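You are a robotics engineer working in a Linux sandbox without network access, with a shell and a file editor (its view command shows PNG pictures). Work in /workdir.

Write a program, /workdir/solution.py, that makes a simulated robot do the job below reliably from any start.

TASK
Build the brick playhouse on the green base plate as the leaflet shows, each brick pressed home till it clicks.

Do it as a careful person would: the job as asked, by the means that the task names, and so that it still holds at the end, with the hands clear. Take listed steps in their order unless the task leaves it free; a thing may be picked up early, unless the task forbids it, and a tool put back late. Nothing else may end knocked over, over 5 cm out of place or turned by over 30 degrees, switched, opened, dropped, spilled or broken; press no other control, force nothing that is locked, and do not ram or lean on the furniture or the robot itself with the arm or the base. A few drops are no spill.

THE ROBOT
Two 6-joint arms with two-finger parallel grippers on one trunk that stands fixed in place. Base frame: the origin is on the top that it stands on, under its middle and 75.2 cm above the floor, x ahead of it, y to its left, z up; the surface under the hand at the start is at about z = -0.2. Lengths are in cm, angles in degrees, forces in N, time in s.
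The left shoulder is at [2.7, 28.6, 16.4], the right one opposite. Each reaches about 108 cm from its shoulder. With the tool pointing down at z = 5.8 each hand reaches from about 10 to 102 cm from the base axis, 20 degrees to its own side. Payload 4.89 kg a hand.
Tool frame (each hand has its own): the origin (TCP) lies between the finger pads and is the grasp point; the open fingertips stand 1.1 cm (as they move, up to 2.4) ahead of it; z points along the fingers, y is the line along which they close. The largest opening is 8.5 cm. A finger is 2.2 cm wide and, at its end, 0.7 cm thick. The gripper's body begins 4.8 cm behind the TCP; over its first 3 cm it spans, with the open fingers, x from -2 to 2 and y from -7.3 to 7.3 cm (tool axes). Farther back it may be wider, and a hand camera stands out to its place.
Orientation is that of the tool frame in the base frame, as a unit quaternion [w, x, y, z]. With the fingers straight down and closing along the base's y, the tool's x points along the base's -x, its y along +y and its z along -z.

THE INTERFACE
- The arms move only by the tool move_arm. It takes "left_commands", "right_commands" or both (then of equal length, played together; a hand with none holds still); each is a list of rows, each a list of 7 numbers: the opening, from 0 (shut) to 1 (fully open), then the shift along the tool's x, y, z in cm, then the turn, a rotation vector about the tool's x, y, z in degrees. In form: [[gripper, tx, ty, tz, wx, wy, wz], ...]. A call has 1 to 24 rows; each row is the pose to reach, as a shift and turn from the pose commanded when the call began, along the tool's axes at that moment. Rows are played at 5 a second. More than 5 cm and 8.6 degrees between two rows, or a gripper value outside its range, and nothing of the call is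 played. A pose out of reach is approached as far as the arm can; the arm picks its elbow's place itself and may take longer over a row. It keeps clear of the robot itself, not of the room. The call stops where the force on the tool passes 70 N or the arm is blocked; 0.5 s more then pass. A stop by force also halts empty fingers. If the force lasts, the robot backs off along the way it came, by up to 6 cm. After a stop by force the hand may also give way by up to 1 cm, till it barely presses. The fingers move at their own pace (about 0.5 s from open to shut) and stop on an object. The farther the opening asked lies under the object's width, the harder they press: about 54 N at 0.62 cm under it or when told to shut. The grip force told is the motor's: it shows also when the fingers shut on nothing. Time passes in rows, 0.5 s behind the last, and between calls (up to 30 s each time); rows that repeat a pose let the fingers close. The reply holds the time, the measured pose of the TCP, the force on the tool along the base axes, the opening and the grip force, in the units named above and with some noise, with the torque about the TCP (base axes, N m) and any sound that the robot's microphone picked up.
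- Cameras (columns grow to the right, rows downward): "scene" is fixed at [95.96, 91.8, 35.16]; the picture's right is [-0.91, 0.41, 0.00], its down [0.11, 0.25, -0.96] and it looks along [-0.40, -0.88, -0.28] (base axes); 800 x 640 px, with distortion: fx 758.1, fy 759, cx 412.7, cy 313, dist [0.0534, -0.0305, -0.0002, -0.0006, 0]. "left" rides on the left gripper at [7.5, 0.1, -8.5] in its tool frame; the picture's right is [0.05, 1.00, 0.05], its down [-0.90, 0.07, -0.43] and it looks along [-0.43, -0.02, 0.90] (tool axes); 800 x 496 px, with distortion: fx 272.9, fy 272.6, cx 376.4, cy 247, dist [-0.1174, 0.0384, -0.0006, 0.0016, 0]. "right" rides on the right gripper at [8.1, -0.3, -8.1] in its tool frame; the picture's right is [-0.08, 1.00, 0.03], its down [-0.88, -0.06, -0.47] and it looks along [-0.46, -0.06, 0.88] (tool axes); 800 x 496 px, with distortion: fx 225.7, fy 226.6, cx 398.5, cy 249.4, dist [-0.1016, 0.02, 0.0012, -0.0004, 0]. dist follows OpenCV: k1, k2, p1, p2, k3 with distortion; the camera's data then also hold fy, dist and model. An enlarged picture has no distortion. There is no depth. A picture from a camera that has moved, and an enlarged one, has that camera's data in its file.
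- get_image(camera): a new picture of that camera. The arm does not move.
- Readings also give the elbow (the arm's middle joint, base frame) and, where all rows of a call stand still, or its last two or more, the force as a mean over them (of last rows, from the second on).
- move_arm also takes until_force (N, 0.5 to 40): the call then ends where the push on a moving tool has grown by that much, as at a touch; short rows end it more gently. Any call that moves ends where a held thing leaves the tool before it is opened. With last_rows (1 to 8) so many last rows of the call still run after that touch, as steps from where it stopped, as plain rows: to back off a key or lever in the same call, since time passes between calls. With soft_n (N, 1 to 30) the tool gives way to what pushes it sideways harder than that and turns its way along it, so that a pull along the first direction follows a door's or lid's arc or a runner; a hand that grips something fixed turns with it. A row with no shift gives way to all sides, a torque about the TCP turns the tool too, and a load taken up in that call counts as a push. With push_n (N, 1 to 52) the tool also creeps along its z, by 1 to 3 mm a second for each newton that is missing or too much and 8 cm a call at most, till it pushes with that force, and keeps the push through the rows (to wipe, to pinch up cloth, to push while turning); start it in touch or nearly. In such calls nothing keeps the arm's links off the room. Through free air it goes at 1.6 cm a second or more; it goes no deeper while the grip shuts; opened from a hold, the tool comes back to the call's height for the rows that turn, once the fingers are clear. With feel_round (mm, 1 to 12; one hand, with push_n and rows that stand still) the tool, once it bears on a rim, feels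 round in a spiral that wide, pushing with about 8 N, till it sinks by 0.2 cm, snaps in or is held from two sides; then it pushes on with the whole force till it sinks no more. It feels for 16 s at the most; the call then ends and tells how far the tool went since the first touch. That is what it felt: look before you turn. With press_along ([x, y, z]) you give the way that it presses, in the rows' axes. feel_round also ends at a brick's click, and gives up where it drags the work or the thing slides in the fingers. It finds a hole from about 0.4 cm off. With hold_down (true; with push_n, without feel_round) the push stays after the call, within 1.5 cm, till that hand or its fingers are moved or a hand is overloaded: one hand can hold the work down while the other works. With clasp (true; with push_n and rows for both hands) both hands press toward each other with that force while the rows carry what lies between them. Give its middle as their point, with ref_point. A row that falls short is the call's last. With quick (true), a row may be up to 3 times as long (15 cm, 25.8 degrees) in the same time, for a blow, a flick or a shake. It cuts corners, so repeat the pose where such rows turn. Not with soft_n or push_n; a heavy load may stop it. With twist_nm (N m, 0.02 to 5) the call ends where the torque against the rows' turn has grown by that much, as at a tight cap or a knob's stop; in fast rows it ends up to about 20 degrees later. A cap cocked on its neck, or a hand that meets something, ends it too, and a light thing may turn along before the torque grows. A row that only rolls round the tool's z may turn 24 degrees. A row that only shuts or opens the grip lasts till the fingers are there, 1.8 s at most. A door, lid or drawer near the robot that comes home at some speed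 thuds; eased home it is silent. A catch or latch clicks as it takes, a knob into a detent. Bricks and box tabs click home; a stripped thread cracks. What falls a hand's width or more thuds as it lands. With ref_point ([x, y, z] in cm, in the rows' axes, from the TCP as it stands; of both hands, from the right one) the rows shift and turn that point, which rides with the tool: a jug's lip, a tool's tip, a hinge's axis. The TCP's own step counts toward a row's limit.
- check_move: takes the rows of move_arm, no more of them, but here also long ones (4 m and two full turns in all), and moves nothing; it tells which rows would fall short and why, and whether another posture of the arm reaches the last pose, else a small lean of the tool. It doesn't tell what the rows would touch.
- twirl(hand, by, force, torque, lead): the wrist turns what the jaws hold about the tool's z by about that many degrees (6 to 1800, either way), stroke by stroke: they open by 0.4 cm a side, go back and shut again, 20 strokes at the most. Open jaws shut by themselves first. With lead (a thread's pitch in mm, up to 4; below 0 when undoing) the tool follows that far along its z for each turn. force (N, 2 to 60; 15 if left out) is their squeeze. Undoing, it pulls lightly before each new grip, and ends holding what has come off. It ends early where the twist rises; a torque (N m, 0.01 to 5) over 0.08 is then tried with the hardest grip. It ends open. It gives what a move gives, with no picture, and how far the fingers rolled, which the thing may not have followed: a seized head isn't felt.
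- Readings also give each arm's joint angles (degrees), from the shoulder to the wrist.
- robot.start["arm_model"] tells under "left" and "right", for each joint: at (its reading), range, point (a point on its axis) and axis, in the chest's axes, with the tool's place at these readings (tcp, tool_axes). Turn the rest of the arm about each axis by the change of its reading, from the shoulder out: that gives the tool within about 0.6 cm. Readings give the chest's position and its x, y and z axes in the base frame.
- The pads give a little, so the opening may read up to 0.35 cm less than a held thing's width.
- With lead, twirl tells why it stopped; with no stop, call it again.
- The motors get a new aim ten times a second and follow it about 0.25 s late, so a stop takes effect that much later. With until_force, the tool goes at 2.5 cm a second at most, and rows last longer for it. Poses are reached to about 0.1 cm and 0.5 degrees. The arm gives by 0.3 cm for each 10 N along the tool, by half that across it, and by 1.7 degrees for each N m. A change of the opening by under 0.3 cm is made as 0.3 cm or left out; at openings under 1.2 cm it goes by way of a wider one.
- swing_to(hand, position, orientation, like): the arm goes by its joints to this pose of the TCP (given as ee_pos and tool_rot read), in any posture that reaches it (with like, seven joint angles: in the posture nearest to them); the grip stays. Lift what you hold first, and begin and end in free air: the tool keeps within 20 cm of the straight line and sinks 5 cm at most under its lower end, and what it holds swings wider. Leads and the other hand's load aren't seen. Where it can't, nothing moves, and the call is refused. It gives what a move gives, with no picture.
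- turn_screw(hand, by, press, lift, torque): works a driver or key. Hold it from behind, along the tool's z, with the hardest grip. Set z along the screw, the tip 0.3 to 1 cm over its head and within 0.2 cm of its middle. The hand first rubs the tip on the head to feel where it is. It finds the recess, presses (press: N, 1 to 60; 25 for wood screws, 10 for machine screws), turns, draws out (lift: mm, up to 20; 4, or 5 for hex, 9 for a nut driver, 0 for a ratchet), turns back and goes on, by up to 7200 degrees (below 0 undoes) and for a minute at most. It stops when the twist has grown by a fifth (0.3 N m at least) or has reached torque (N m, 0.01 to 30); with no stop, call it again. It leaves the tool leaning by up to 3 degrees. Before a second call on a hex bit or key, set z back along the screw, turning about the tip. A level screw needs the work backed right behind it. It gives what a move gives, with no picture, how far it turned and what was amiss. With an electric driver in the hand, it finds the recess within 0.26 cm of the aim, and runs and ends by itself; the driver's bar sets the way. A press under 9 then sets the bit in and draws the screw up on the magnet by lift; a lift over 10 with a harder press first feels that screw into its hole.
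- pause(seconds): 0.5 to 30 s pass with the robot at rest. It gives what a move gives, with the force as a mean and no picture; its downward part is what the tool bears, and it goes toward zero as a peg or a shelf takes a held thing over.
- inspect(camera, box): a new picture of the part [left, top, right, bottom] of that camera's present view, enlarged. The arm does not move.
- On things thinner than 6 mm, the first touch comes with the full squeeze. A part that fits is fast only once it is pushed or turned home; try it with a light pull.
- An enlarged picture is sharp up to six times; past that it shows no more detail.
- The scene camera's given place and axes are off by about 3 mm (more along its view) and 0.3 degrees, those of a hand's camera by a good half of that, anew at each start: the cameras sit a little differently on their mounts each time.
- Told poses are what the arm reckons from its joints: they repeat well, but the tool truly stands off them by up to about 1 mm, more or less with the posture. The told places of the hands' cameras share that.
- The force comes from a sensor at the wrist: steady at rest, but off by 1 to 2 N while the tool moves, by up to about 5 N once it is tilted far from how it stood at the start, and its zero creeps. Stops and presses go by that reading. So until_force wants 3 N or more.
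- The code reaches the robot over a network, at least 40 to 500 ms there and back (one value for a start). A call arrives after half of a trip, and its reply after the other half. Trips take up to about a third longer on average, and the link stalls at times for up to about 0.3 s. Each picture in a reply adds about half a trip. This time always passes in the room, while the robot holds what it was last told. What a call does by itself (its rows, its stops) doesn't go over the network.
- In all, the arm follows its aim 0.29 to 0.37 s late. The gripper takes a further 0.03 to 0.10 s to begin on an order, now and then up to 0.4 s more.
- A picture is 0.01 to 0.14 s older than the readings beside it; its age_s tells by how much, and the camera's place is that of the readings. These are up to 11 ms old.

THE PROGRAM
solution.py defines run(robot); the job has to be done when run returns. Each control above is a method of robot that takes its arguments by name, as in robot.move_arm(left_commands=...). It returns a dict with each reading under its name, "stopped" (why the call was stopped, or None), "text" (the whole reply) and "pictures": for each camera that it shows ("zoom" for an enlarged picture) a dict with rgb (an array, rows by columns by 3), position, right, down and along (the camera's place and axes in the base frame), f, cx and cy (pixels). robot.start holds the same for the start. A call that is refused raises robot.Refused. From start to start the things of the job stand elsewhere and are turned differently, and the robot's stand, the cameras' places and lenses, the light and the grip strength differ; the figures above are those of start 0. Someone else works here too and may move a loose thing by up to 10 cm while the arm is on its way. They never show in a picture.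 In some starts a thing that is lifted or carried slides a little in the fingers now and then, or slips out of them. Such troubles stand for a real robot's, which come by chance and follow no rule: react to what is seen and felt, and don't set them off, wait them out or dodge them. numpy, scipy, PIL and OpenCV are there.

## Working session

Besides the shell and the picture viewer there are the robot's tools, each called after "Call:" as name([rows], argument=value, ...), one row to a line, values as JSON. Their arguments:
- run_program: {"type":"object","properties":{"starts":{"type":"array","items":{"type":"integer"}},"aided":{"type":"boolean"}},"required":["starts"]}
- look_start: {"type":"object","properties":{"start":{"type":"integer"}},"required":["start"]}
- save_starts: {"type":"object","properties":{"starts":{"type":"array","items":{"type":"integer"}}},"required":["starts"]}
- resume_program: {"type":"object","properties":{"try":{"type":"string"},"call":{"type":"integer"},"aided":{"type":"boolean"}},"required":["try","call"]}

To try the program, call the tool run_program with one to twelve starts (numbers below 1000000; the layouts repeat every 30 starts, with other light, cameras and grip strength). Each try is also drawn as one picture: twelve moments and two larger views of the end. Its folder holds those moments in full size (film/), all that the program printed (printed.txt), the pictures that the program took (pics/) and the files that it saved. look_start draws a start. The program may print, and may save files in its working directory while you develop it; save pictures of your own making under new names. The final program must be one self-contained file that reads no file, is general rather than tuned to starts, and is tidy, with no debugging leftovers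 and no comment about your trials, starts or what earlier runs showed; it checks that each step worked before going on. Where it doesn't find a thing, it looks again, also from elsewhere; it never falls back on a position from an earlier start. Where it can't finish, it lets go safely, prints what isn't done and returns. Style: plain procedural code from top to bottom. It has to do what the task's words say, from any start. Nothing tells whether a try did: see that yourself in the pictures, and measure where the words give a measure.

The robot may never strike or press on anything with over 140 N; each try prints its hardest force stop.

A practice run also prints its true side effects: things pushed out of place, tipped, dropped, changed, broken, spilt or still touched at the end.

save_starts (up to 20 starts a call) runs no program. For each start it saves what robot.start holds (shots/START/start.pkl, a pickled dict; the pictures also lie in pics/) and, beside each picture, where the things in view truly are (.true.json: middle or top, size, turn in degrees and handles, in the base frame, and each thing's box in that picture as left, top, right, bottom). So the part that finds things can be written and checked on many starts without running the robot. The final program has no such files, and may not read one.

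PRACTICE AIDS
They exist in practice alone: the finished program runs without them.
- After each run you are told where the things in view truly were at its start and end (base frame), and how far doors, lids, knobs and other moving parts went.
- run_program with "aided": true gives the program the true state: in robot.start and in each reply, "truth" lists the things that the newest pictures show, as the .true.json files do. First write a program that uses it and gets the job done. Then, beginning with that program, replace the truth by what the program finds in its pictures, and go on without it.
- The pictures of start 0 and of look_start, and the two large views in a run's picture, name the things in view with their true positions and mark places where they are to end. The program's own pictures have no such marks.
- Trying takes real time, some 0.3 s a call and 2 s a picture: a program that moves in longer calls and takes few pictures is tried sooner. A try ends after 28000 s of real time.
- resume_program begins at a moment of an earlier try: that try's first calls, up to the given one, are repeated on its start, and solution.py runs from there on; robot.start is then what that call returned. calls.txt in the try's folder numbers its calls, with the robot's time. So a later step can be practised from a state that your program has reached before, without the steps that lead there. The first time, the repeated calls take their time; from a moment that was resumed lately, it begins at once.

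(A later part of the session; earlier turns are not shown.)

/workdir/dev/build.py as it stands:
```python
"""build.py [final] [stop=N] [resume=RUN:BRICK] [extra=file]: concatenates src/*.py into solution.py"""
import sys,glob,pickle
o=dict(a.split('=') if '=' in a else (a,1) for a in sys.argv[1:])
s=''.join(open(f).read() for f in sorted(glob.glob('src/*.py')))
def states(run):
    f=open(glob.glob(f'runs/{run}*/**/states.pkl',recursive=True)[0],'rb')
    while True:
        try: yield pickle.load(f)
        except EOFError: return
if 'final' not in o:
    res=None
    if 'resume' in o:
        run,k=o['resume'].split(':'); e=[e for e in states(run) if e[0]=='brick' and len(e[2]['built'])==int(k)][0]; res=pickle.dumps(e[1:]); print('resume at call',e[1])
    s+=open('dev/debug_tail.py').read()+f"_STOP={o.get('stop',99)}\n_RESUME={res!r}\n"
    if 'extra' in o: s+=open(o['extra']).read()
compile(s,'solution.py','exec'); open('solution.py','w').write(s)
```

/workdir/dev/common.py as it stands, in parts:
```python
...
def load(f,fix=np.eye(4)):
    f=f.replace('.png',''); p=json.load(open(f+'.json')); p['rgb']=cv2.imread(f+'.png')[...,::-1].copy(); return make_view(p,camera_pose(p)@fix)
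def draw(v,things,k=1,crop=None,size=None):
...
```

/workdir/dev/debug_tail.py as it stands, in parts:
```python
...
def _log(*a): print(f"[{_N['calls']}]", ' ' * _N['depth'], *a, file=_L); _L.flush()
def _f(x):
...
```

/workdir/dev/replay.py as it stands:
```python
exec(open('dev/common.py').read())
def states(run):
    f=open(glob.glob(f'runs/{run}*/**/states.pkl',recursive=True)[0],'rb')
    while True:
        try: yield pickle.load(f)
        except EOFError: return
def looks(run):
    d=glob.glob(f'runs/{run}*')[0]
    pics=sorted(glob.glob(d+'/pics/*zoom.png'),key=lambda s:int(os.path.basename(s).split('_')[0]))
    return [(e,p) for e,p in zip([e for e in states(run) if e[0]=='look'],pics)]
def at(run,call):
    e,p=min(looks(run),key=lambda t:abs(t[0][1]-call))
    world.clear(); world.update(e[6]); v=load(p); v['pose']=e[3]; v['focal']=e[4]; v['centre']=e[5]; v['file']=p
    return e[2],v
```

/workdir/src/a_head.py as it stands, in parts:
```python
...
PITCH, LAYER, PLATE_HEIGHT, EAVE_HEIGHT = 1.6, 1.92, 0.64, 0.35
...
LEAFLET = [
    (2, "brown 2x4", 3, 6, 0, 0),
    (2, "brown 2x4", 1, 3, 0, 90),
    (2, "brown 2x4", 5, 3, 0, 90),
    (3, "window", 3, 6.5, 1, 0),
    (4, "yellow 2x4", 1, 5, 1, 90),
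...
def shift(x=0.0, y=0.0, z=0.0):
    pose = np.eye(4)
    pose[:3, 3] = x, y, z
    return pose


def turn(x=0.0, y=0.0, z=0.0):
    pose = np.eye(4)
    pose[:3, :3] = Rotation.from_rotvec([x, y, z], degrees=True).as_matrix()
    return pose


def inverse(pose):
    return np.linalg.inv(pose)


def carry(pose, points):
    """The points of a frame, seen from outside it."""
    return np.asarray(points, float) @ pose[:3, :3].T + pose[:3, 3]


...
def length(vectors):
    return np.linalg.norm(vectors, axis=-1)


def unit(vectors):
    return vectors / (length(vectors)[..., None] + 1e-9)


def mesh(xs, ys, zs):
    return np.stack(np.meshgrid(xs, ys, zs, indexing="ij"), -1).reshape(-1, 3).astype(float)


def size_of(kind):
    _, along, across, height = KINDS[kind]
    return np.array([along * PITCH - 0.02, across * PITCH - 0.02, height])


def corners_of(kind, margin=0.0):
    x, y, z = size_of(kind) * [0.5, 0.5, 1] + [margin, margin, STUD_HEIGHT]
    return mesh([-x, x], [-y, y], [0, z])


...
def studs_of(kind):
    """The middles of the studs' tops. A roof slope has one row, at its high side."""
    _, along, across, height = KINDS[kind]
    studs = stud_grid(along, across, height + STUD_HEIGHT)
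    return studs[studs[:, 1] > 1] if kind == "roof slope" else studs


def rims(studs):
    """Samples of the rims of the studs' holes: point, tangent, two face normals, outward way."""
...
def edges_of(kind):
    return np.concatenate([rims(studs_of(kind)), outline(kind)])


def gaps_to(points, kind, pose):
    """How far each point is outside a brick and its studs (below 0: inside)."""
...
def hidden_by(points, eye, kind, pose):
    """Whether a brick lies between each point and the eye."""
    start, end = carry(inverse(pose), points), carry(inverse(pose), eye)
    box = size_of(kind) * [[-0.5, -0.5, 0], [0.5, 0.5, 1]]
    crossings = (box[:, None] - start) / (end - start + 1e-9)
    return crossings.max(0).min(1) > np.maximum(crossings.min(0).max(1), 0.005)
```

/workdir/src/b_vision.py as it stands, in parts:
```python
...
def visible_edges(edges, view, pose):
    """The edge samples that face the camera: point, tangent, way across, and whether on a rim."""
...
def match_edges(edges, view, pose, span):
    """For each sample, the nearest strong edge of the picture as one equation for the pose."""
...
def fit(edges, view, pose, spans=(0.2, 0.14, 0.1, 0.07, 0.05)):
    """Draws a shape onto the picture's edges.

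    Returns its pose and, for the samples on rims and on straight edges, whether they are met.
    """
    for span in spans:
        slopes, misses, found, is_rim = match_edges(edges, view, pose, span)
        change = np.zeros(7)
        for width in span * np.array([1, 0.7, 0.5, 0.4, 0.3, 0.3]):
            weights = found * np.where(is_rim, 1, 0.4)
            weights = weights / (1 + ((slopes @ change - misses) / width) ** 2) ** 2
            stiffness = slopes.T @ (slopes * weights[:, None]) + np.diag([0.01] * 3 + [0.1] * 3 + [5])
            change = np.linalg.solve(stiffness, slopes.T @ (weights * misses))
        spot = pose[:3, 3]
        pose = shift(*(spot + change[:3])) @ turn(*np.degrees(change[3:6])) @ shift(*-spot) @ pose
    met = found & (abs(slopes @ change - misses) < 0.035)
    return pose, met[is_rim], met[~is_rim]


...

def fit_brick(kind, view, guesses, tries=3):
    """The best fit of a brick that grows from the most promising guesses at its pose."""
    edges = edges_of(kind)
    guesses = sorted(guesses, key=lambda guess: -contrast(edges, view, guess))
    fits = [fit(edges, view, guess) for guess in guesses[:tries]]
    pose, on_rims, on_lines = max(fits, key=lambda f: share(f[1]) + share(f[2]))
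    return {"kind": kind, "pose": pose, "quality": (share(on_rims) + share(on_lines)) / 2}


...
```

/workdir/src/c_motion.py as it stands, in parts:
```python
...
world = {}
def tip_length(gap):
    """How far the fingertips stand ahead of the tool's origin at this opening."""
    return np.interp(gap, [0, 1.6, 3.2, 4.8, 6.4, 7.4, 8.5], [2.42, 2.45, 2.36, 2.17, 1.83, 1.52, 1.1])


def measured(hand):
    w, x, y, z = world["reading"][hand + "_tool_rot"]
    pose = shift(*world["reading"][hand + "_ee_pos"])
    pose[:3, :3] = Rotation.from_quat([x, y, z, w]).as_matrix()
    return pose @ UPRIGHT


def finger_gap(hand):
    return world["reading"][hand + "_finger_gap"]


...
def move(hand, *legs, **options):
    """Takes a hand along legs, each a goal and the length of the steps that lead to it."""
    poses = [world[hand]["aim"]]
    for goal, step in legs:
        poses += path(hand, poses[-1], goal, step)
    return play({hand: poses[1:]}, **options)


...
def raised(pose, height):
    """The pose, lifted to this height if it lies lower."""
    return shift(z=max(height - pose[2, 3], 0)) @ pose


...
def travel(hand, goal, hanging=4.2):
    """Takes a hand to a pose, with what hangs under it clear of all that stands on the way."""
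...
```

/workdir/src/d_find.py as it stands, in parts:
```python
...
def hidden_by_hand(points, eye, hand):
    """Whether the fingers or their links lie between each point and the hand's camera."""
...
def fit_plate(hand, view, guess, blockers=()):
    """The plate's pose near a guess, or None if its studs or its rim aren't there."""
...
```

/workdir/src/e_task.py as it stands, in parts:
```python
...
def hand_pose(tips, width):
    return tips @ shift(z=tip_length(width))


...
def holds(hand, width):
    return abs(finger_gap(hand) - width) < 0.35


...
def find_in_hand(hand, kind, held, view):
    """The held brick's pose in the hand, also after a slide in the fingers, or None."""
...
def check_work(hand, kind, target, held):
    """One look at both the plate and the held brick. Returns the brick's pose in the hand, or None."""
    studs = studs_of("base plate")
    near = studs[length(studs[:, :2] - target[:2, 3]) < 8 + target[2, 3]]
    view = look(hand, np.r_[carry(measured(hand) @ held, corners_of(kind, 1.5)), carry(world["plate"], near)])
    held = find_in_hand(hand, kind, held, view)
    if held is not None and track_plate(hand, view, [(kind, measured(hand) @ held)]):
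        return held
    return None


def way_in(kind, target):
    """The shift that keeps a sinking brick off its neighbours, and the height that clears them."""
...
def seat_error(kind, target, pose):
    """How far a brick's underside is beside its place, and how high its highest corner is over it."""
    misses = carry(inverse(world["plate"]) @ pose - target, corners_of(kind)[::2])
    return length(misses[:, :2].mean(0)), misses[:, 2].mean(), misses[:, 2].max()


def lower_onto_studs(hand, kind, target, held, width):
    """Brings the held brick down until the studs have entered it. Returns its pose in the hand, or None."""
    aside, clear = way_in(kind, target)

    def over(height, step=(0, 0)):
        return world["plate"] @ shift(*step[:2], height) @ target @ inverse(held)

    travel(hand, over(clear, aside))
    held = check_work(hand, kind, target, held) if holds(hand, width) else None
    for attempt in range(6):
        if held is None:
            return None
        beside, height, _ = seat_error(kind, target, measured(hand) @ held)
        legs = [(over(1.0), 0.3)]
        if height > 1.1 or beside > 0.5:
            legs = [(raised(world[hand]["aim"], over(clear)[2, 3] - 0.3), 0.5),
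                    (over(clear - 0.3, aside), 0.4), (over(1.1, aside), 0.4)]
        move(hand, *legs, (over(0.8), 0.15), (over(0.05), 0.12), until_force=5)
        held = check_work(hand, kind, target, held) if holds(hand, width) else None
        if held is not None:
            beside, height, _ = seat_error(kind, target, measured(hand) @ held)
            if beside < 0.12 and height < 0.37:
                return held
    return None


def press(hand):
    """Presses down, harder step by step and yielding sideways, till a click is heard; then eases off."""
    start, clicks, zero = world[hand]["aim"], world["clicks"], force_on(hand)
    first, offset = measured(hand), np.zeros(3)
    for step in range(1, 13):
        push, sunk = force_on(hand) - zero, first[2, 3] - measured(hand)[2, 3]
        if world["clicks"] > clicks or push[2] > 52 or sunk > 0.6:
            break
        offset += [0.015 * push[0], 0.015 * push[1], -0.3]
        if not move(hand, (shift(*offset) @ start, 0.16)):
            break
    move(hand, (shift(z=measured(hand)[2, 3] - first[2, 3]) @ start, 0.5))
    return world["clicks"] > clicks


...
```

```bash
cd /workdir && grep -v -E "choose_pick|take =|track_plate = True|inspect_brick|> add_brick|move . 4 " runs/012_start1/log.txt | sed -E 's/ +/ /g; s/ gap [0-9.]+//' | cut -c1-170 | grep -v "find_in_hand.*gap8" | head -220
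```

```text
[49] === brick 1 t 83.4 real 0
[60] find_in_hand = [ 0.11 0. -3.28]y180.0t[-0. 0.1] q0.92 gap3.16
[60] seat_error = (0.070, 2.032, 2.041) 
[61] move l 5 [56.41 0.9 3.73]y20.7t[-0. -0.1] F [0.1, -0.7, 0.5] T [0.05, -0.01, 0.01] stopped in row 14 
[62] find_in_hand = [ 0.08 -0.02 -3.28]y180.0t[-0.1 -0. ] q0.92 gap3.16
[62] seat_error = (0.059, 0.383, 0.388) 
[62] seat_error = (0.059, 0.383, 0.388) 
[63] move l 5 [56.44 0.93 3.67]y20.7t[-0.1 -0.3] F [0.6, -0.2, -1.2] T [-0.01, 0.04, -0.02] stopped in row 12 
[64] find_in_hand = [ 0.04 -0.02 -3.3 ]y-179.9t[-0.1 0.1] q0.93 gap3.16
[64] seat_error = (0.091, 0.251, 0.272) 
[65] move l [56.44 0.93 3.63]y20.8t[0.3 0.2] F [-0.9, 0.0, 4.0] T [0.07, -0.03, -0.03]
[66] move l [56.42 0.94 3.58]y20.7t[ 0.1 -0. ] F [-3.3, 1.5, 11.2] T [0.08, 0.05, 0.0]
[67] move l [56.41 0.94 3.56]y20.8t[-0.1 -0.1] F [-3.7, 0.1, 17.2] T [0.12, 0.02, -0.03]
[68] move l [56.41 0.94 3.53]y20.8t[-0. -0.2] F [-2.6, 2.6, 20.9] T [0.09, 0.06, 0.0]
[69] move l [56.4 0.92 3.26]y20.7t[-0.3 -0.3] F [-0.7, 0.1, 21.9] T [0.1, 0.11, 0.0] heard: click
[70] press = True 
[74] seat_error = (0.071, -0.081, -0.049) 
[74] add_brick = True 
[74] === brick 2 t 125.1 real 48
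[84] find_in_hand = [ 0.06 -0.01 -3.33]y0.0t[-0.7 -0.2] q0.94 gap3.16
[84] seat_error = (0.193, 3.258, 3.274) 
[85] move l 5 [57.71 6.64 3.77]y-69.4t[ 0.6 -0.1] F [-0.2, -0.4, 0.0] T [0.03, -0.06, 0.01] stopped in row 17 
[86] find_in_hand = [ 0.06 -0.04 -3.33]y-0.0t[-0.7 -0.2] q0.95 gap3.16
[86] seat_error = (0.028, 0.372, 0.379) 
[86] seat_error = (0.028, 0.372, 0.379) 
[87] move l 5 [57.72 6.59 3.68]y-69.3t[ 0.5 -0.2] F [0.0, -0.8, 0.0] T [-0.01, -0.1, 0.05] stopped in row 12 
[88] find_in_hand = [ 0.08 -0.02 -3.34]y-0.1t[-0.7 -0.3] q0.94 gap3.16
[88] seat_error = (0.086, 0.258, 0.275) 
[89] move l [57.68 6.64 3.68]y-69.3t[ 0.5 -0.2] F [-2.1, 0.5, 6.9] T [0.0, -0.01, 0.03]
[90] move l [57.68 6.64 3.66]y-69.3t[ 0.8 -0.3] F [-1.8, -0.9, 12.9] T [-0.02, 0.07, 0.05]
[91] move l [57.67 6.64 3.65]y-69.3t[ 0.8 -0.3] F [-2.1, 1.1, 19.2] T [0.06, 0.03, 0.03]
[92] move l [57.68 6.65 3.61]y-69.4t[ 0.9 -0.2] F [-2.9, 1.7, 24.1] T [0.04, 0.11, 0.03]
[93] move l [57.67 6.64 3.33]y-69.4t[ 0.8 -0.4] F [-1.7, 0.0, 24.3] T [0.0, 0.1, 0.06] heard: click
[94] press = True 
[98] seat_error = (0.061, -0.059, -0.036) 
[98] add_brick = True 
[98] === brick 3 t 163.9 real 95
[110] find_in_hand = [-0.41 0.01 -3.29]y-179.9t[-0.2 -0.1] q0.87 gap3.16
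[110] seat_error = (0.256, 3.374, 3.396) 
[111] move r 5 [51.62 4.7 3.66]y110.5t[-0.3 0.1] F [-0.3, -0.8, 0.6] T [0.14, -0.02, -0.01] stopped in row 17 
[112] find_in_hand = [-0.43 -0.01 -3.34]y-179.9t[-0.2 0. ] q0.85 gap3.16
[112] seat_error = (0.073, 0.278, 0.288) 
[113] move r [51.63 4.7 3.65]y110.5t[-0.3 0.1] F [-2.0, -2.0, 7.6] T [0.11, 0.02, -0.01]
[114] move r [51.62 4.7 3.62]y110.5t[-0.6 0. ] F [-1.4, -1.7, 13.8] T [0.15, 0.04, 0.0]
[115] move r [51.64 4.72 3.59]y110.5t[-0.6 0. ] F [-2.2, -2.0, 17.9] T [0.08, 0.07, -0.01]
[116] move r [51.64 4.73 3.35]y110.5t[-0.5 0.2] F [-2.4, -1.6, 20.1] T [-0.11, 0.16, -0.04]
[117] move r [51.65 4.73 3.32]y110.5t[-0.5 -0.1] F [-4.0, -3.3, 26.9] T [-0.05, 0.17, -0.03]
[118] move r [51.65 4.69 3.2 ]y110.5t[-0.7 -0. ] F [-2.0, -2.0, 29.4] T [0.02, 0.15, 0.01] heard: click
[119] press = True 
[123] seat_error = (0.062, -0.092, -0.066) 
[123] add_brick = True 
[123] === brick 4 t 206.7 real 148
[133] find_in_hand = [ 0.05 -0.01 -4.67]y-90.0t[-0.8 -0.1] q0.97 gap3.16
[133] seat_error = (0.202, 1.990, 2.016) 
[134] move r 5 [56.8 0.25 6.87]y-69.5t[ 0.1 -1.1] F [-0.7, -0.2, 2.9] T [-0.04, 0.05, -0.01]
[135] find_in_hand = [ 0.06 -0.01 -4.65]y-90.4t[-0.7 0. ] q0.97 gap3.16
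[135] seat_error = (0.122, 0.247, 0.254) 
[135] seat_error = (0.122, 0.247, 0.254) 
[136] move r 5 [56.74 0.26 6.88]y-69.0t[-0.1 -0.7] F [-1.1, -1.2, 4.7] T [0.05, 0.08, -0.01]
[137] find_in_hand = [ 0.01 -0. -4.63]y-90.1t[-0.6 -0.1] q0.99 gap3.16
[137] seat_error = (0.005, 0.280, 0.282) 
[138] move r [56.75 0.27 6.88]y-69.0t[-0.2 -0.7] F [-2.4, -1.5, 11.8] T [-0.09, 0.22, -0.02]
[139] move r [56.75 0.28 6.87]y-69.0t[-0.1 -0.8] F [-4.1, -2.7, 18.3] T [-0.17, 0.29, -0.02]
[140] move r [56.74 0.3 6.86]y-69.0t[ 0.1 -1. ] F [-4.3, -2.1, 23.9] T [-0.1, 0.07, -0.02]
[141] move r [56.69 0.42 6.7 ]y-69.0t[ 0.4 -0.7] F [-4.0, 2.4, 27.1] T [0.02, 0.07, -0.01]
[142] move r [56.69 0.33 6.1 ]y-69.0t[ 0.1 -0.5] F [-1.4, 0.1, 19.9] T [0.14, 0.01, 0.02]
[143] move r [56.7 0.33 6.1 ]y-69.0t[ 0.1 -0.5] F [-2.3, 1.1, 5.6] T [0.21, -0.06, 0.02]
[143] press = False 
[147] seat_error = (0.102, -0.068, -0.016) 
[147] > press_from_above (right, window, [-4.8 4. 2.56]y0.0t[0. 0.])
[149] move r 5 [56.79 0.21 8.71]y-69.0t[-0.2 0. ] F [0.0, -0.2, 1.3] T [0.03, 0.04, -0.01] stopped in row 11 
[150] move r [56.79 0.21 8.7 ]y-69.0t[-0.2 0. ] F [-1.6, -1.0, 7.4] T [-0.02, 0.08, -0.01]
[151] move r [56.78 0.19 8.69]y-69.0t[0.1 0.1] F [-1.2, -0.8, 13.1] T [0.02, 0.08, -0.02]
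[152] move r [56.79 0.16 8.67]y-69.0t[0.1 0.1] F [-3.0, -2.9, 19.4] T [0.04, 0.09, -0.03]
[153] move r [56.79 0.11 8.68]y-69.0t[ 0.5 -0.1] F [-3.5, -5.2, 26.3] T [0.01, 0.16, 0.01]
[154] move r [56.78 0.1 8.67]y-69.0t[0.7 0. ] F [-1.7, -4.1, 29.6] T [0.03, 0.11, 0.01]
[155] move r [56.85 -0.01 8.64]y-69.0t[ 0.6 -0.1] F [-2.8, -6.6, 35.7] T [-0.01, 0.16, 0.01] heard: click
[156] press = True 
[157] press_from_above = None 
[159] seat_error = (0.083, -0.118, -0.111) 
[159] add_brick = True 
[159] === brick 5 t 263.5 real 220
[176] find_in_hand = [ 0.02 -0.02 -2.84]y-90.2t[ 0.5 -0. ] q0.97 gap6.36
[176] seat_error = (0.234, 5.407, 5.442) 
[177] move l 5 [58.82 3.69 5.07]y20.9t[0.1 0.7] F [-0.2, 0.3, 2.3] T [0.0, 0.01, 0.08]
[178] move l 5 [58.81 3.69 5.05]y20.9t[0.1 0.6] F [0.9, -0.1, 0.6] T [0.0, 0.1, 0.05] stopped in row 1 (
[179] find_in_hand = [ 0.06 -0.01 -2.79]y-90.0t[0.3 0. ] q0.89 gap6.36
[179] seat_error = (0.077, 0.286, 0.297) 
[180] move l [58.82 3.69 5.04]y20.9t[0.1 0.6] F [-1.5, 0.8, 7.1] T [0.04, 0.1, 0.05]
[181] move l [58.82 3.66 5.02]y20.9t[0.2 0.5] F [-1.5, 3.2, 13.6] T [0.11, 0.09, 0.03]
[182] move l [58.82 3.67 5.01]y20.9t[-0. 0.6] F [-2.5, -0.4, 17.9] T [0.12, 0.15, 0.06]
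[183] move l [58.83 3.66 4.96]y20.9t[-0.1 0.4] F [-1.2, 1.8, 23.0] T [0.09, 0.12, 0.01]
[184] move l [58.83 3.68 4.64]y20.9t[-0.2 0.3] F [-0.2, -0.2, 24.6] T [0.02, 0.1, 0.01]
[185] move l [58.85 3.69 4.42]y20.8t[-0.2 0.3] F [-0.3, 0.2, 24.2] T [0.02, 0.06, 0.03]
[186] press = False 
[190] seat_error = (0.028, -0.008, 0.064) 
[190] > press_from_above (left, yellow 2x4, [-8. 1.6 2.56]y90.0t[0. 0.])
[192] move l 5 [58.67 3.59 6.83]y20.7t[-0. -0.1] F [0.3, -0.8, 0.6] T [0.05, 0.02, 0.01] stopped in row 11 
[193] move l [58.67 3.59 6.82]y20.7t[-0. -0.1] F [-1.8, 0.6, 6.8] T [0.02, 0.06, 0.0]
[194] move l [58.67 3.59 6.81]y20.7t[0. 0.] F [-3.3, 1.7, 13.8] T [0.05, 0.18, 0.0]
[195] move l [58.68 3.58 6.8 ]y20.8t[0. 0.1] F [-5.3, 2.7, 20.4] T [0.03, 0.24, 0.0]
[196] move l [58.63 3.59 6.78]y20.8t[-0.2 -0.2] F [-4.0, 2.4, 25.8] T [0.06, 0.21, -0.03]
[197] move l [58.62 3.61 6.75]y20.8t[-0.3 -0.2] F [-4.9, -0.6, 30.2] T [0.07, 0.17, 0.0] heard: click
[198] press = True 
[199] press_from_above = None 
[201] seat_error = (0.038, -0.050, -0.047) 
[201] add_brick = True 
[201] === brick 6 t 327.8 real 300
[211] find_in_hand = [-0.02 -0.02 -3.29]y-0.0t[-0.2 -0.6] q0.90 gap3.16
[211] seat_error = (0.239, 5.310, 5.349) 
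[212] move l 5 [52.86 1.34 5.58]y-68.9t[0.2 0.5] F [-0.5, 0.0, 1.9] T [-0.04, -0.02, -0.03]
[213] move l 5 [52.86 1.34 5.56]y-68.9t[0.2 0.5] F [-1.0, 0.1, 5.0] T [0.0, -0.03, -0.05]
[214] find_in_hand = [ 0.03 0.01 -3.29]y-0.1t[-0.2 -0.5] q0.93 gap3.16
[214] seat_error = (0.078, 0.268, 0.281) 
[215] move l [52.86 1.38 5.53]y-68.9t[0.3 0.5] F [-2.6, 1.5, 11.8] T [0.02, 0.05, -0.04]
[216] move l [52.86 1.38 5.51]y-68.9t[0.4 0.4] F [-2.2, -0.3, 15.9] T [0.0, 0.0, -0.03]
[217] move l [52.85 1.36 5.22]y-69.0t[0.5 0.3] F [-3.7, 0.6, 16.8] T [-0.12, -0.12, -0.04] heard: click
[218] move l [52.86 1.35 5.22]y-68.9t[0.3 0.4] F [-0.7, -0.4, 5.1] T [0.24, 0.11, 0.02]
[218] press = True 
[222] seat_error = (0.068, -0.080, -0.061) 
[222] add_brick = True 
[222] === brick 7 t 361.4 real 341
[234] find_in_hand = [ 0.04 0.03 -3.31]y90.2t[-0.6 -0.9] q0.90 gap3.16
[234] seat_error = (0.368, 3.306, 3.336) 
[235] move r 5 [57.14 8.12 5.56]y110.9t[-0.8 0.4] F [-0.9, -0.4, 4.0] T [0.0, 0.04, -0.02]
[236] find_in_hand = [ 0.07 0.04 -3.35]y89.9t[-0.5 -0.5] q0.82 gap3.16
[236] seat_error = (0.117, 0.218, 0.230) 
[237] move r [57.15 8.12 5.53]y110.9t[-0.8 0.4] F [-2.3, -1.5, 9.3] T [-0.02, 0.08, -0.01]
[238] move r [57.16 8.12 5.37]y110.9t[-0.8 0.4] F [-2.8, -2.3, 12.0] T [0.0, 0.13, -0.03]
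[239] move r [57.16 8.09 5.26]y110.9t[-1. 0.3] F [-1.1, -1.4, 14.6] T [0.08, 0.09, 0.01]
[240] move r [57.17 8.09 5.25]y110.9t[-0.9 0.1] F [-2.3, -2.5, 20.5] T [0.08, 0.24, -0.01]
[241] move r [57.17 8.11 5.21]y110.9t[-1. 0.3] F [-3.9, -3.6, 26.3] T [0.02, 0.25, -0.01] heard: click
[242] move r [57.17 8.11 5.21]y110.9t[-1. 0.3] F [-0.9, -1.4, 5.2] T [0.01, 0.07, -0.06]
[242] press = True 
[246] seat_error = (0.043, -0.077, -0.067) 
[246] add_brick = True 
[246] === brick 8 t 401.6 real 391
[257] find_in_hand = [-0.01 0.03 -3.31]y90.0t[-0.4 0. ] q0.90 gap3.16
[257] seat_error = (0.213, 3.260, 3.273) 
[258] move l 5 [51.23 5.74 5.5 ]y110.9t[-0.3 0.1] F [0.4, 0.0, 0.6] T [-0.05, 0.03, 0.01] stopped in row 17 
[259] find_in_hand = [ 0.06 0.01 -3.31]y89.8t[-0.4 -0.1] q0.85 gap3.16
[259] seat_error = (0.168, 0.174, 0.188) 
[259] seat_error = (0.168, 0.174, 0.188) 
[260] move l 5 [51.36 5.6 5.52]y110.9t[-0.3 0.1] F [-0.4, 0.9, 3.2] T [-0.07, 0.03, 0.0]
[261] find_in_hand = [ 0.05 0.01 -3.36]y90.0t[-0.6 -0.2] q0.86 gap3.16
[261] seat_error = (0.189, 0.162, 0.176) 
[261] seat_error = (0.189, 0.162, 0.176) 
[262] move l 5 [51.47 5.43 5.51]y110.9t[-0.3 0.1] F [-0.8, 1.2, 3.4] T [-0.04, 0.07, -0.03]
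[263] find_in_hand = [ 0.01 -0.01 -3.31]y89.7t[-0.2 0. ] q0.82 gap3.16
[263] seat_error = (0.131, 0.208, 0.218) 
[263] seat_error = (0.131, 0.208, 0.218) 
[264] move l 5 [51.56 5.31 5.51]y110.9t[-0.3 0.1] F [0.3, -0.3, 0.3] T [0.03, 0.01, 0.0] stopped in row 13 
[265] find_in_hand = [ 0.04 -0.02 -3.36]y89.6t[-0.6 0.4] q0.88 gap3.16
[265] seat_error = (0.190, 0.159, 0.190) 
[265] seat_error = (0.190, 0.159, 0.190) 
[266] move l 5 [51.7 5.17 5.53]y111.3t[0.2 0.3] F [-0.5, 0.5, 3.1] T [0.0, 0.06, -0.02]
[267] find_in_hand = [ 0.01 0.02 -3.3 ]y89.8t[-0.3 0.3] q0.85 gap3.16
[267] seat_error = (0.128, 0.240, 0.246) 
[267] seat_error = (0.128, 0.240, 0.246) 
[268] move l 5 [51.79 5.04 5.56]y111.3t[0.2 0.3] F [0.1, 0.2, 0.0] T [-0.02, 0.09, 0.02] stopped in row 13 
[269] find_in_hand = [ 0. 0.04 -3.29]y90.0t[-0.2 -0.2] q0.82 gap3.16
[269] seat_error = (0.109, 0.280, 0.299) 
[270] move l [51.78 5.03 5.48]y111.3t[0.2 0.3] F [-1.4, 0.9, 5.9] T [0.03, 0.1, 0.01]
[271] move l [51.77 5.04 5.39]y111.3t[0.2 0.3] F [-3.2, 1.9, 10.0] T [0.01, 0.1, -0.01]
[272] move l [51.76 5.02 5.19]y111.4t[0.2 0.4] F [-1.4, -0.9, 11.5] T [0.03, 0.09, -0.01]
[273] move l [51.76 5.01 5.18]y111.4t[-0. 0.3] F [-0.7, 1.4, 16.9] T [0.11, 0.04, 0.02]
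[274] move l [51.77 5. 5.14]y111.4t[0.1 0.3] F [-2.5, 2.8, 24.3] T [0.04, 0.17, 0.07] heard: click
[275] press = True 
[279] seat_error = (0.031, -0.058, -0.047) 
[279] add_brick = True 
[279] === brick 9 t 459.0 real 474
[290] find_in_hand = [ 0. 0.02 -2.88]y-89.9t[ 0.7 -0.1] q0.90 gap6.36
[290] seat_error = (0.341, 3.295, 3.327) 
[291] move r 5 [59.6 2.76 7.07]y21.1t[0.3 0.4] F [-1.0, -0.5, 5.0] T [-0.01, 0.02, 0.02]
[292] find_in_hand = [ 0.02 -0. -2.88]y-90.0t[ 0.5 -0.1] q0.92 gap6.36
[292] seat_error = (0.077, 0.296, 0.309) 
[293] move r [59.6 2.77 7.05]y21.1t[0.2 0.5] F [-2.7, -1.8, 11.8] T [-0.03, 0.08, 0.03]
[294] move r [59.6 2.76 7.03]y21.1t[0.3 0.2] F [-1.6, -0.9, 17.1] T [0.0, 0.15, 0.02]
[295] move r [59.62 2.79 6.99]y21.1t[0.3 0.2] F [-3.0, -1.7, 23.4] T [-0.07, 0.17, 0.01]
[296] move r [59.66 2.79 6.78]y21.0t[0.2 0.1] F [-1.9, -0.9, 23.6] T [-0.06, 0.12, 0.01]
[297] move r [59.69 2.8 6.52]y21.0t[ 0.1 -0.1] F [0.4, -1.9, 24.2] T [-0.1, 0.1, 0.02]
[298] move r [59.69 2.79 6.28]y21.0t[ 0.3 -0.1] F [-3.0, -1.0, 26.0] T [-0.01, 0.02, -0.01]
[299] move r [59.66 2.8 6.26]y21.0t[ 0.3 -0.1] F [0.7, -1.5, 4.6] T [-0.04, -0.31, -0.05]
[299] press = False 
[303] seat_error = (0.019, 0.045, 0.130) 
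[303] > press_from_above (right, yellow 2x4, [-8. 1.6 4.48]y90.0t[0. 0.])
[305] move r 5 [59.46 2.77 8.81]y21.0t[0.2 0.5] F [0.1, 0.4, 1.3] T [-0.07, 0.01, 0.0] stopped in row 11 
[306] move r [59.44 2.76 8.8 ]y21.0t[0.2 0.4] F [-0.8, -0.3, 7.3] T [-0.1, 0.13, 0.01]
[307] move r [59.44 2.75 8.8 ]y21.0t[0.3 0.3] F [0.4, 0.8, 13.1] T [-0.08, 0.2, 0.0]
[308] move r [59.42 2.75 8.76]y21.0t[0.3 0.5] F [-4.0, -2.2, 19.5] T [-0.16, 0.3, 0.0]
[309] move r [59.33 2.73 8.68]y21.0t[0.3 0.3] F [-4.4, -1.8, 23.2] T [-0.06, 0.19, 0.0]
[310] move r [59.32 2.71 8.65]y21.0t[0.4 0.1] F [-4.6, -2.8, 29.7] T [-0.05, 0.2, 0.0] heard: click
[311] move r [59.4 2.76 8.69]y21.0t[0.2 0.4] F [-1.0, -0.8, 3.9] T [-0.02, 0.01, -0.01]
[311] press = True 
[312] press_from_above = None 
[314] seat_error = (0.011, -0.016, -0.003) 
[314] add_brick = True 
[314] === brick 10 t 514.7 real 553
[324] find_in_hand = [-0.05 0. -3.3 ]y0.1t[0.2 0. ] q0.90 gap3.16
[324] seat_error = (0.338, 3.281, 3.294) 
[325] move r 5 [53.57 0.45 7.61]y-68.8t[-0.3 -0.1] F [0.2, 0.5, 0.7] T [-0.06, 0.03, -0.03] stopped in row 17 
[326] find_in_hand = [-0.1 0.02 -3.31]y0.1t[0.1 0.1] q0.90 gap3.16
[326] seat_error = (0.055, 0.393, 0.403) 
[326] seat_error = (0.055, 0.393, 0.403) 
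[327] move r 5 [53.59 0.46 7.61]y-68.8t[-0.3 -0.1] F [0.2, 0.4, 1.5] T [-0.06, 0.0, -0.01] stopped in row 11 
[328] find_in_hand = [-0.09 0.02 -3.32]y0.1t[0.2 0.2] q0.89 gap3.16
[328] seat_error = (0.042, 0.380, 0.392) 
[328] seat_error = (0.042, 0.380, 0.392) 
[329] move r 5 [53.59 0.46 7.61]y-68.8t[-0.3 -0.1] F [-0.1, 0.2, 0.8] T [-0.03, -0.02, -0.02] stopped in row 12 
[330] find_in_hand = [-0.09 0.02 -3.32]y0.1t[0.3 0.1] q0.89 gap3.16
[330] seat_error = (0.044, 0.379, 0.389) 
[330] seat_error = (0.044, 0.379, 0.389) 
[331] move r 5 [53.61 0.47 7.6 ]y-68.8t[-0.3 -0.1] F [0.0, 0.0, 1.0] T [0.02, -0.03, -0.01] stopped in row 12 
[332] find_in_hand = [-0.09 0.02 -3.31]y0.1t[0.2 0.1] q0.89 gap3.16
[332] seat_error = (0.048, 0.381, 0.391) 
[332] seat_error = (0.048, 0.381, 0.391) 
[333] move r 5 [53.6 0.45 7.6 ]y-68.8t[-0.3 -0.1] F [0.0, 0.2, 1.0] T [-0.04, 0.0, -0.02] stopped in row 11 
[334] find_in_hand = [-0.1 0.03 -3.31]y0.1t[0.2 0. ] q0.90 gap3.16
[334] seat_error = (0.031, 0.373, 0.379) 
[334] seat_error = (0.031, 0.373, 0.379) 
```

```bash
cd /workdir && python3 - <<'E'
exec(open('/workdir/dev/replay.py').read())
L=looks('012'); print(len(L), len(glob.glob('runs/012_start1/pics/*zoom.png')), L[0][0][1], L[0][1])
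ims=[]
for c,kind,held in ((259,'yellow 2x2',shift(.03,0,-3.3)@turn(z=90)),(137,'window',shift(0,0,-4.63)@turn(z=-90))):
    hand,v=at('012',c); print(v['file'],v['focal'],json.load(open(v['file'][:-3]+'json'))['f'])
    h=find_in_hand(hand,kind,held,v); P=measured(hand)@h; print(h[:3,3])
    ims.append(draw(v,[{'kind':kind,'pose':P}],crop=carry(P,corners_of(kind,.4)),size=750))
cv2.imwrite('/tmp/a.png',np.hstack(ims))
E
```

```text
68 70 52 runs/012_start1/pics/063_zoom.png
runs/012_start1/pics/298_zoom.png [470.1 470.1] 474.0
[-0.03  0.19 -3.18]
runs/012_start1/pics/165_zoom.png [439.7 439.7] 438.1
[ 0.13  0.1  -4.68]
```

```bash
cd /workdir && python3 - <<'E'
s=open('dev/replay.py').read()
s=s.replace("    return [(e,p) for e,p in zip([e for e in states(run) if e[0]=='look'],pics)]","""    if run in _LC: return _LC[run]
    out=[]
    for e in [e for e in states(run) if e[0]=='look']:
        while pics:
            p=pics.pop(0); j=json.load(open(p[:-3]+'json'))
            if abs(j['f']-e[4][0])<1e-6 and abs(j['cx']-e[5][0])<1e-6: out.append((e,p)); break
    _LC[run]=out; return out""").replace("def looks","_LC={}\ndef looks")
open('dev/replay.py','w').write(s)
E
python3 - <<'E'
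exec(open('/workdir/dev/replay.py').read())
ims=[]
for c,kind,held in ((259,'yellow 2x2',shift(.03,0,-3.3)@turn(z=90)),(137,'window',shift(0,0,-4.63)@turn(z=-90))):
    hand,v=at('012',c); print(v['file'],v['focal'],json.load(open(v['file'][:-3]+'json'))['f'])
    h=find_in_hand(hand,kind,held,v); P=measured(hand)@h; print(h[:3,3])
    ims.append(draw(v,[{'kind':kind,'pose':P}],crop=carry(P,corners_of(kind,.4)),size=750))
cv2.imwrite('/tmp/a.png',np.hstack(ims))
E
```

```text
runs/012_start1/pics/300_zoom.png [470.1 470.1] 470.1
[ 0.05  0.01 -3.31]
runs/012_start1/pics/167_zoom.png [439.7 439.7] 439.7
[ 0.01 -0.   -4.63]
```

View /tmp/a.png

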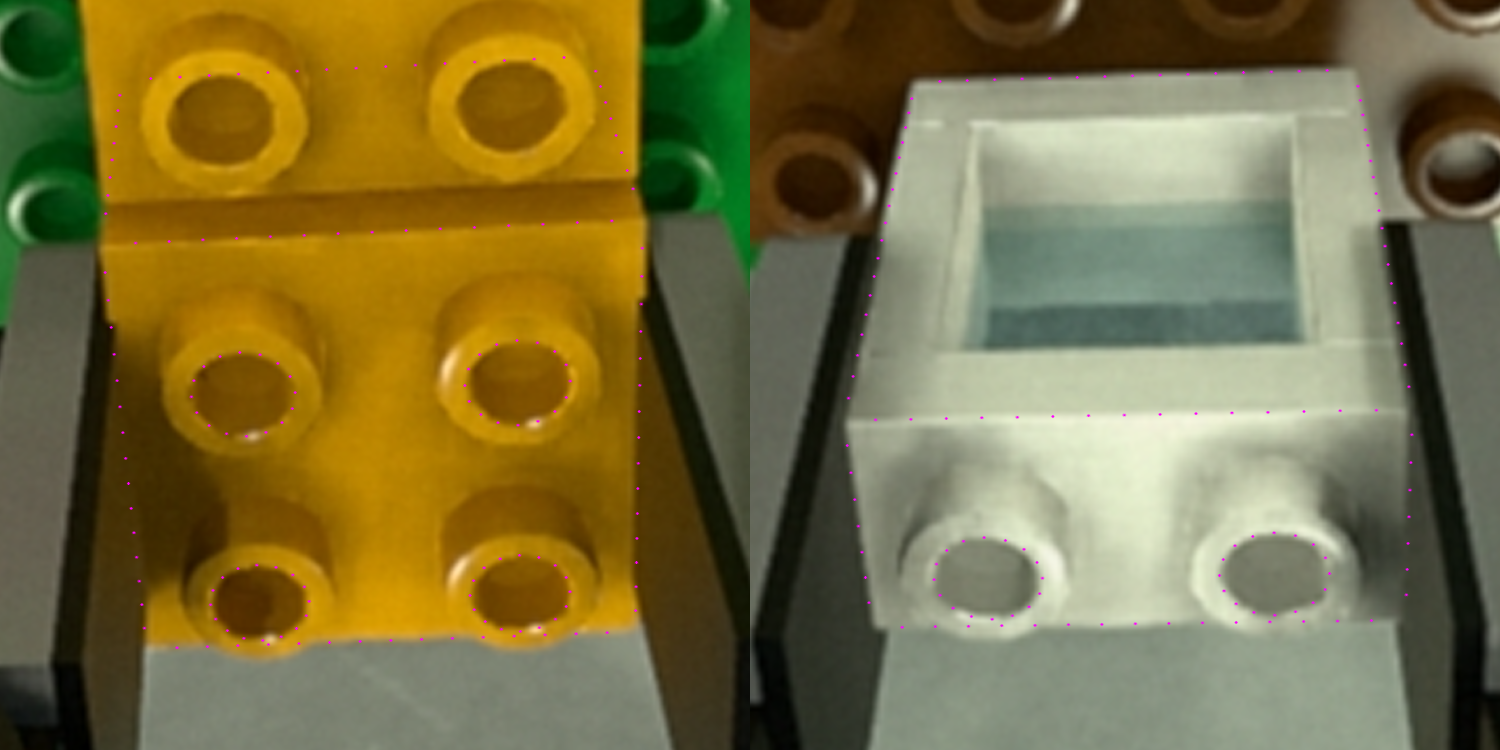

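```bash
cd /workdir && cat > dev/t6.py <<'E'
exec(open('/workdir/dev/replay.py').read())
from collections import defaultdict
R=defaultdict(list)
for e,p in looks('012'):
    hand,v=at('012',e[1])
    if len(world['built'])<2 or length(measured(hand)[:2,3]-world['plate'][:2,3])>14: continue
    pl=world['plate']
    # plate from its own studs only
    keep=world['built']; E=rims(studs_of('base plate')); pts=carry(pl,E[:,0]); eye=v['pose'][:3,3]
    hid=hidden_by_hand(pts,eye,hand)
    for k,q in keep[1:]: hid|=hidden_by(pts,eye,k,pl@q)
    p0=fit_plate(hand,v,pl)
    if p0 is None: continue
    pl,a,_=fit(E[~hid],v,p0)
    if finger_gap(hand)<8: continue
    for n,(k,q) in enumerate(keep[1:]):
        E=edges_of(k); P=pl@q; pts=carry(P,E[:,0]); hid=hidden_by_hand(pts,eye,hand)
        nxt=LEAFLET[len(keep)-1]; tg=shift((nxt[2]-6)*PITCH,(nxt[3]-4)*PITCH,PLATE_HEIGHT+nxt[4]*LAYER)@turn(z=nxt[5])
        for k2,q2 in keep[1:]+[(nxt[1],tg)]:
            if q2 is not q: hid|=hidden_by(pts,eye,k2,pl@q2)|(gaps_to(pts,k2,pl@q2)<0.1)
        isr=length(E[:,4])>.5
        if (~hid&isr).sum()<0.9*isr.sum(): continue
        f,a,b=fit(E[~hid&isr],v,P,(0.07,0.05,0.05)); c=studs_of(k).mean(0)
        d=carry(f,c)-carry(P,c); los=unit(carry(P,c)-eye); up=unit(np.array([0,0,1])-los*los[2])
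        top=~hid&~isr&(E[:,0,2]>size_of(k)[2]-.01)
        pts,_,_,_=visible_edges(E[top],v,f); sl,mi,fo,_=match_edges(E[top],v,f,0.08); out=np.sign(((pts-carry(f,[0,0,size_of(k)[2]]))*sl[:,:3]).sum(1)); loc=carry(inverse(f),pts)
        s=[]
        for ax in (0,1):
            for sg in (-1,1):
                m=fo&(abs(loc[:,ax]-sg*size_of(k)[ax]/2)<0.01); s.append(np.median((mi*out)[m]) if m.sum()>5 else np.nan)
        sl,mi,fo,_=match_edges(E[~hid&isr],v,f,0.08)
        print(e[1],hand[0],n,k,'depth %.3f up %.3f (sin %.2f)'%(d@los,d@up,length(los[:2])),'edges',np.round(s,3).tolist(),'r %.3f'%np.median((mi/sl[:,6])[fo]))
E
python3 dev/t6.py
```

```text
98 l 0 brown 2x4 depth -0.085 up -0.021 (sin 0.70) edges [-0.069, nan, -0.021, nan] r 0.001
123 r 0 brown 2x4 depth 0.033 up 0.001 (sin 0.32) edges [-0.017, -0.014, -0.016, -0.014] r -0.003
147 r 1 brown 2x4 depth 0.001 up -0.003 (sin 0.22) edges [-0.015, -0.024, -0.022, -0.014] r -0.002
147 r 2 brown 2x4 depth 0.007 up -0.008 (sin 0.26) edges [-0.02, -0.011, -0.022, -0.021] r -0.005
159 r 1 brown 2x4 depth 0.011 up -0.000 (sin 0.19) edges [-0.016, -0.012, -0.02, -0.014] r -0.002
159 r 2 brown 2x4 depth 0.013 up -0.008 (sin 0.22) edges [-0.02, -0.007, -0.02, -0.019] r -0.004
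190 l 2 brown 2x4 depth 0.041 up -0.000 (sin 0.25) edges [-0.027, 0.009, -0.005, -0.03] r -0.002
190 l 3 window depth 0.054 up -0.009 (sin 0.44) edges [0.0, -0.008, -0.005, -0.016] r -0.008
201 l 2 brown 2x4 depth 0.040 up 0.002 (sin 0.24) edges [-0.033, 0.004, -0.008, -0.028] r -0.002
201 l 3 window depth 0.111 up -0.006 (sin 0.41) edges [-0.003, -0.007, -0.013, 0.007] r -0.012
222 l 3 window depth 0.061 up -0.013 (sin 0.70) edges [0.003, -0.018, -0.012, nan] r -0.007
246 r 3 window depth 0.040 up -0.009 (sin 0.21) edges [-0.014, -0.014, -0.002, -0.015] r -0.010
246 r 4 yellow 2x4 depth 0.042 up -0.007 (sin 0.22) edges [nan, -0.007, -0.01, -0.013] r -0.006
246 r 5 yellow 2x4 depth 0.001 up 0.002 (sin 0.43) edges [-0.015, -0.014, -0.009, -0.018] r -0.004
279 l 3 window depth 0.091 up 0.007 (sin 0.26) edges [-0.01, -0.009, 0.002, -0.0] r -0.011
279 l 4 yellow 2x4 depth 0.018 up 0.005 (sin 0.46) edges [nan, -0.005, -0.025, -0.0] r -0.005
279 l 5 yellow 2x4 depth 0.027 up -0.006 (sin 0.25) edges [nan, 0.002, -0.005, -0.012] r -0.006
279 l 6 yellow 2x2 depth 0.027 up -0.003 (sin 0.60) edges [-0.019, -0.035, -0.008, nan] r -0.006
303 r 3 window depth 0.132 up -0.001 (sin 0.38) edges [nan, -0.014, -0.016, 0.001] r -0.007
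303 r 5 yellow 2x4 depth -0.005 up 0.006 (sin 0.09) edges [nan, -0.022, -0.014, -0.016] r -0.007
303 r 6 yellow 2x2 depth 0.158 up -0.009 (sin 0.52) edges [-0.007, -0.024, 0.001, nan] r -0.004
303 r 7 yellow 2x2 depth 0.043 up 0.000 (sin 0.30) edges [-0.019, -0.002, -0.018, nan] r -0.008
314 r 3 window depth 0.138 up 0.009 (sin 0.35) edges [nan, -0.007, -0.019, 0.008] r -0.014
314 r 5 yellow 2x4 depth 0.021 up 0.012 (sin 0.09) edges [nan, -0.011, -0.015, -0.012] r -0.008
314 r 6 yellow 2x2 depth 0.072 up -0.013 (sin 0.48) edges [-0.001, -0.025, -0.004, nan] r -0.008
314 r 7 yellow 2x2 depth 0.103 up -0.003 (sin 0.27) edges [-0.012, 0.001, -0.021, nan] r -0.009
```

```bash
cd /workdir
python3 - <<'E'
def sub(p,*pairs):
    p='/workdir/src/'+p; s=open(p).read()
    for a,b in zip(pairs[::2],pairs[1::2]):
        assert s.count(a)==1,(s.count(a),a); s=s.replace(a,b)
    open(p,'w').write(s)
open('/workdir/dev/ed.py','w').write('''def sub(p,*pairs):
    p='/workdir/'+(p if '/' in p else 'src/'+p); s=open(p).read()
    for a,b in zip(pairs[::2],pairs[1::2]):
        assert s.count(a)==1,(s.count(a),a); s=s.replace(a,b)
    open(p,'w').write(s)
def fn(p,name,text):
    """replace the top-level function `name` by text"""
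    import re
    p='/workdir/'+(p if '/' in p else 'src/'+p); s=open(p).read()
    a=s.index('\\ndef '+name+'(')+1; m=re.search(r'\\n\\n\\n(?=\\S)',s[a:]); b=a+m.end() if m else len(s)
    t=text.strip('\\n'); open(p,'w').write(s[:a]+((t+('\\n\\n\\n' if m else '\\n\\n')) if t else '')+s[b:])
''')
exec(open('/workdir/dev/ed.py').read())
sub('a_head.py','along * PITCH - 0.02, across * PITCH - 0.02','along * PITCH - 0.05, across * PITCH - 0.05')
sub('b_vision.py','''def fit_brick(kind, view, guesses, tries=3):''','''def fit_brick(kind, view, guesses, tries=3, edges=None):''','''    edges = edges_of(kind)
    guesses =''','''    edges = edges_of(kind) if edges is None else edges
    guesses =''','np.where(is_rim, 1, 0.4)','np.where(is_rim, 1, 0.7)')
fn('e_task.py','find_in_hand','''
def bare_edges(hand, kind, pose, view):
    """The samples of a brick that neither the house hides nor the soft pads bulge over."""
    edges = edges_of(kind)
    points = carry(pose, edges[:, 0])
    x, y, z = carry(inverse(hand_pose(measured(hand), 0, -1)), points).T
    hidden = (abs(x) < 1.3) & (abs(abs(y) - finger_gap(hand) / 2) < 0.1) & (z > 0)
    for other, place in world["built"][1:]:
        hidden |= hidden_by(points, view["pose"][:3, 3], other, world["plate"] @ place)
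    return edges[~hidden]


def find_in_hand(hand, kind, held, view):
    """The held brick's pose in the hand, also after a slide in the fingers, or None."""
    now = measured(hand)
    tips = shift(z=-tip_length(finger_gap(hand)))
    searches = (mesh(np.linspace(-0.3, 0.3, 5), [0], np.linspace(-0.2, 0.2, 3)),
                mesh(np.linspace(-1.5, 1.5, 21), np.linspace(-30, 30, 11), np.linspace(-1, 0.6, 9)))
    for slides in searches:
        guesses = [now @ shift(x, 0, z) @ tips @ turn(y=pitch) @ inverse(tips) @ held for x, pitch, z in slides]
        pose = fit_brick(kind, view, guesses, 3, bare_edges(hand, kind, now @ held, view))["pose"]
        brick = fit_brick(kind, view, [pose], 1, bare_edges(hand, kind, pose, view))
        if brick["quality"] > 0.7:
            break
    return inverse(now) @ brick["pose"] if brick["quality"] > 0.45 else None
'''.replace("hand_pose(measured(hand), 0, -1)","measured(hand) @ shift(z=-tip_length(0))"))
fn('e_task.py','lower_onto_studs','''
def settled(hand, pose, height):
    """A brick's pose, moved along the camera's line of sight to its known height over the plate."""
    sight = carry(pose, [0, 0, LAYER]) - (measured(hand) @ world[hand]["mount"])[:3, 3]
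    return shift(*sight * (height - (inverse(world["plate"]) @ pose)[2, 3]) / sight[2]) @ pose


def lower_onto_studs(hand, kind, target, held, width):
    """Brings the held brick down squarely onto its studs. Returns its pose in the hand, or None."""
    aside, clear = way_in(kind, target)

    def over(height, step=(0, 0)):
        return world["plate"] @ shift(*step[:2], height) @ target @ inverse(held)

    travel(hand, over(clear, aside))
    held = check_work(hand, kind, target, held) if holds(hand, width) else None
    for attempt in range(6):
        if held is None:
            return None
        beside, height, _ = seat_error(kind, target, measured(hand) @ held)
        legs = [(over(1.0), 0.3)]
        if height > 1.1 or beside > 0.5:
            legs = [(raised(world[hand]["aim"], over(clear)[2, 3] - 0.3), 0.5),
                    (over(clear - 0.3, aside), 0.4), (over(1.1, aside), 0.4)]
        move(hand, *legs, (over(0.8), 0.15), (over(0.15), 0.12), until_force=5)
        held = check_work(hand, kind, target, held) if holds(hand, width) else None
        if held is not None and abs(seat_error(kind, target, measured(hand) @ held)[1] - 0.38) < 0.25:
            pose = settled(hand, measured(hand) @ held, target[2, 3] + 0.38)
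            held = inverse(measured(hand)) @ pose
            if seat_error(kind, target, pose)[0] < 0.06 + 0.015 * attempt:
                return held
    return None
''')
sub('e_task.py','''    first, offset = measured(hand), np.zeros(3)
    for step in range(1, 13):''','''    first, offset = measured(hand), np.zeros(3)
    inward = unit(world[hand]["foot"] - first[:2, 3])
    for _ in range(12):''','offset += [0.015 * push[0], 0.015 * push[1], -0.3]','offset += [*(0.012 * push[:2] + 0.04 * inward), -0.3]','sunk > 0.6','sunk > 0.55')
open('/workdir/dev/x1.py','w').write('''
_lo=lower_onto_studs
def lower_onto_studs(*a):
    _N['a']=a; r=_lo(*a); _N['held']=r; return r
_pr=press
def press(hand):
    r=_pr(hand)
    if r and finger_gap(hand)>0.5:
        h=check_work(*_N['a'][:3],_N['held']); _log('SEATED ERR (hand axes)', _f(inverse(measured(hand))@world['plate']@_N['a'][2]@inverse(h)), (h-inverse(measured(hand))@world['plate']@_N['a'][2])[:3,3].round(3).tolist())
    return r
''')
E
python3 dev/build.py stop=19 resume=012:9 extra=dev/x1.py
cat > dev/log.sh <<'E'
#!/bin/bash
# log.sh RUN [pattern to drop]
grep -v -E "take =|track_plate = True|inspect_brick|> add_brick|move . 4 .*[0-9]$|find_in_hand.*gap8|press_from_above = |${2:-zzzz}" /workdir/runs/$1*/log.txt | sed -E 's/ +/ /g; s/ T \[[^]]*\]//' | cut -c1-180
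E
chmod +x dev/log.sh
```

```text
resume at call 279
```

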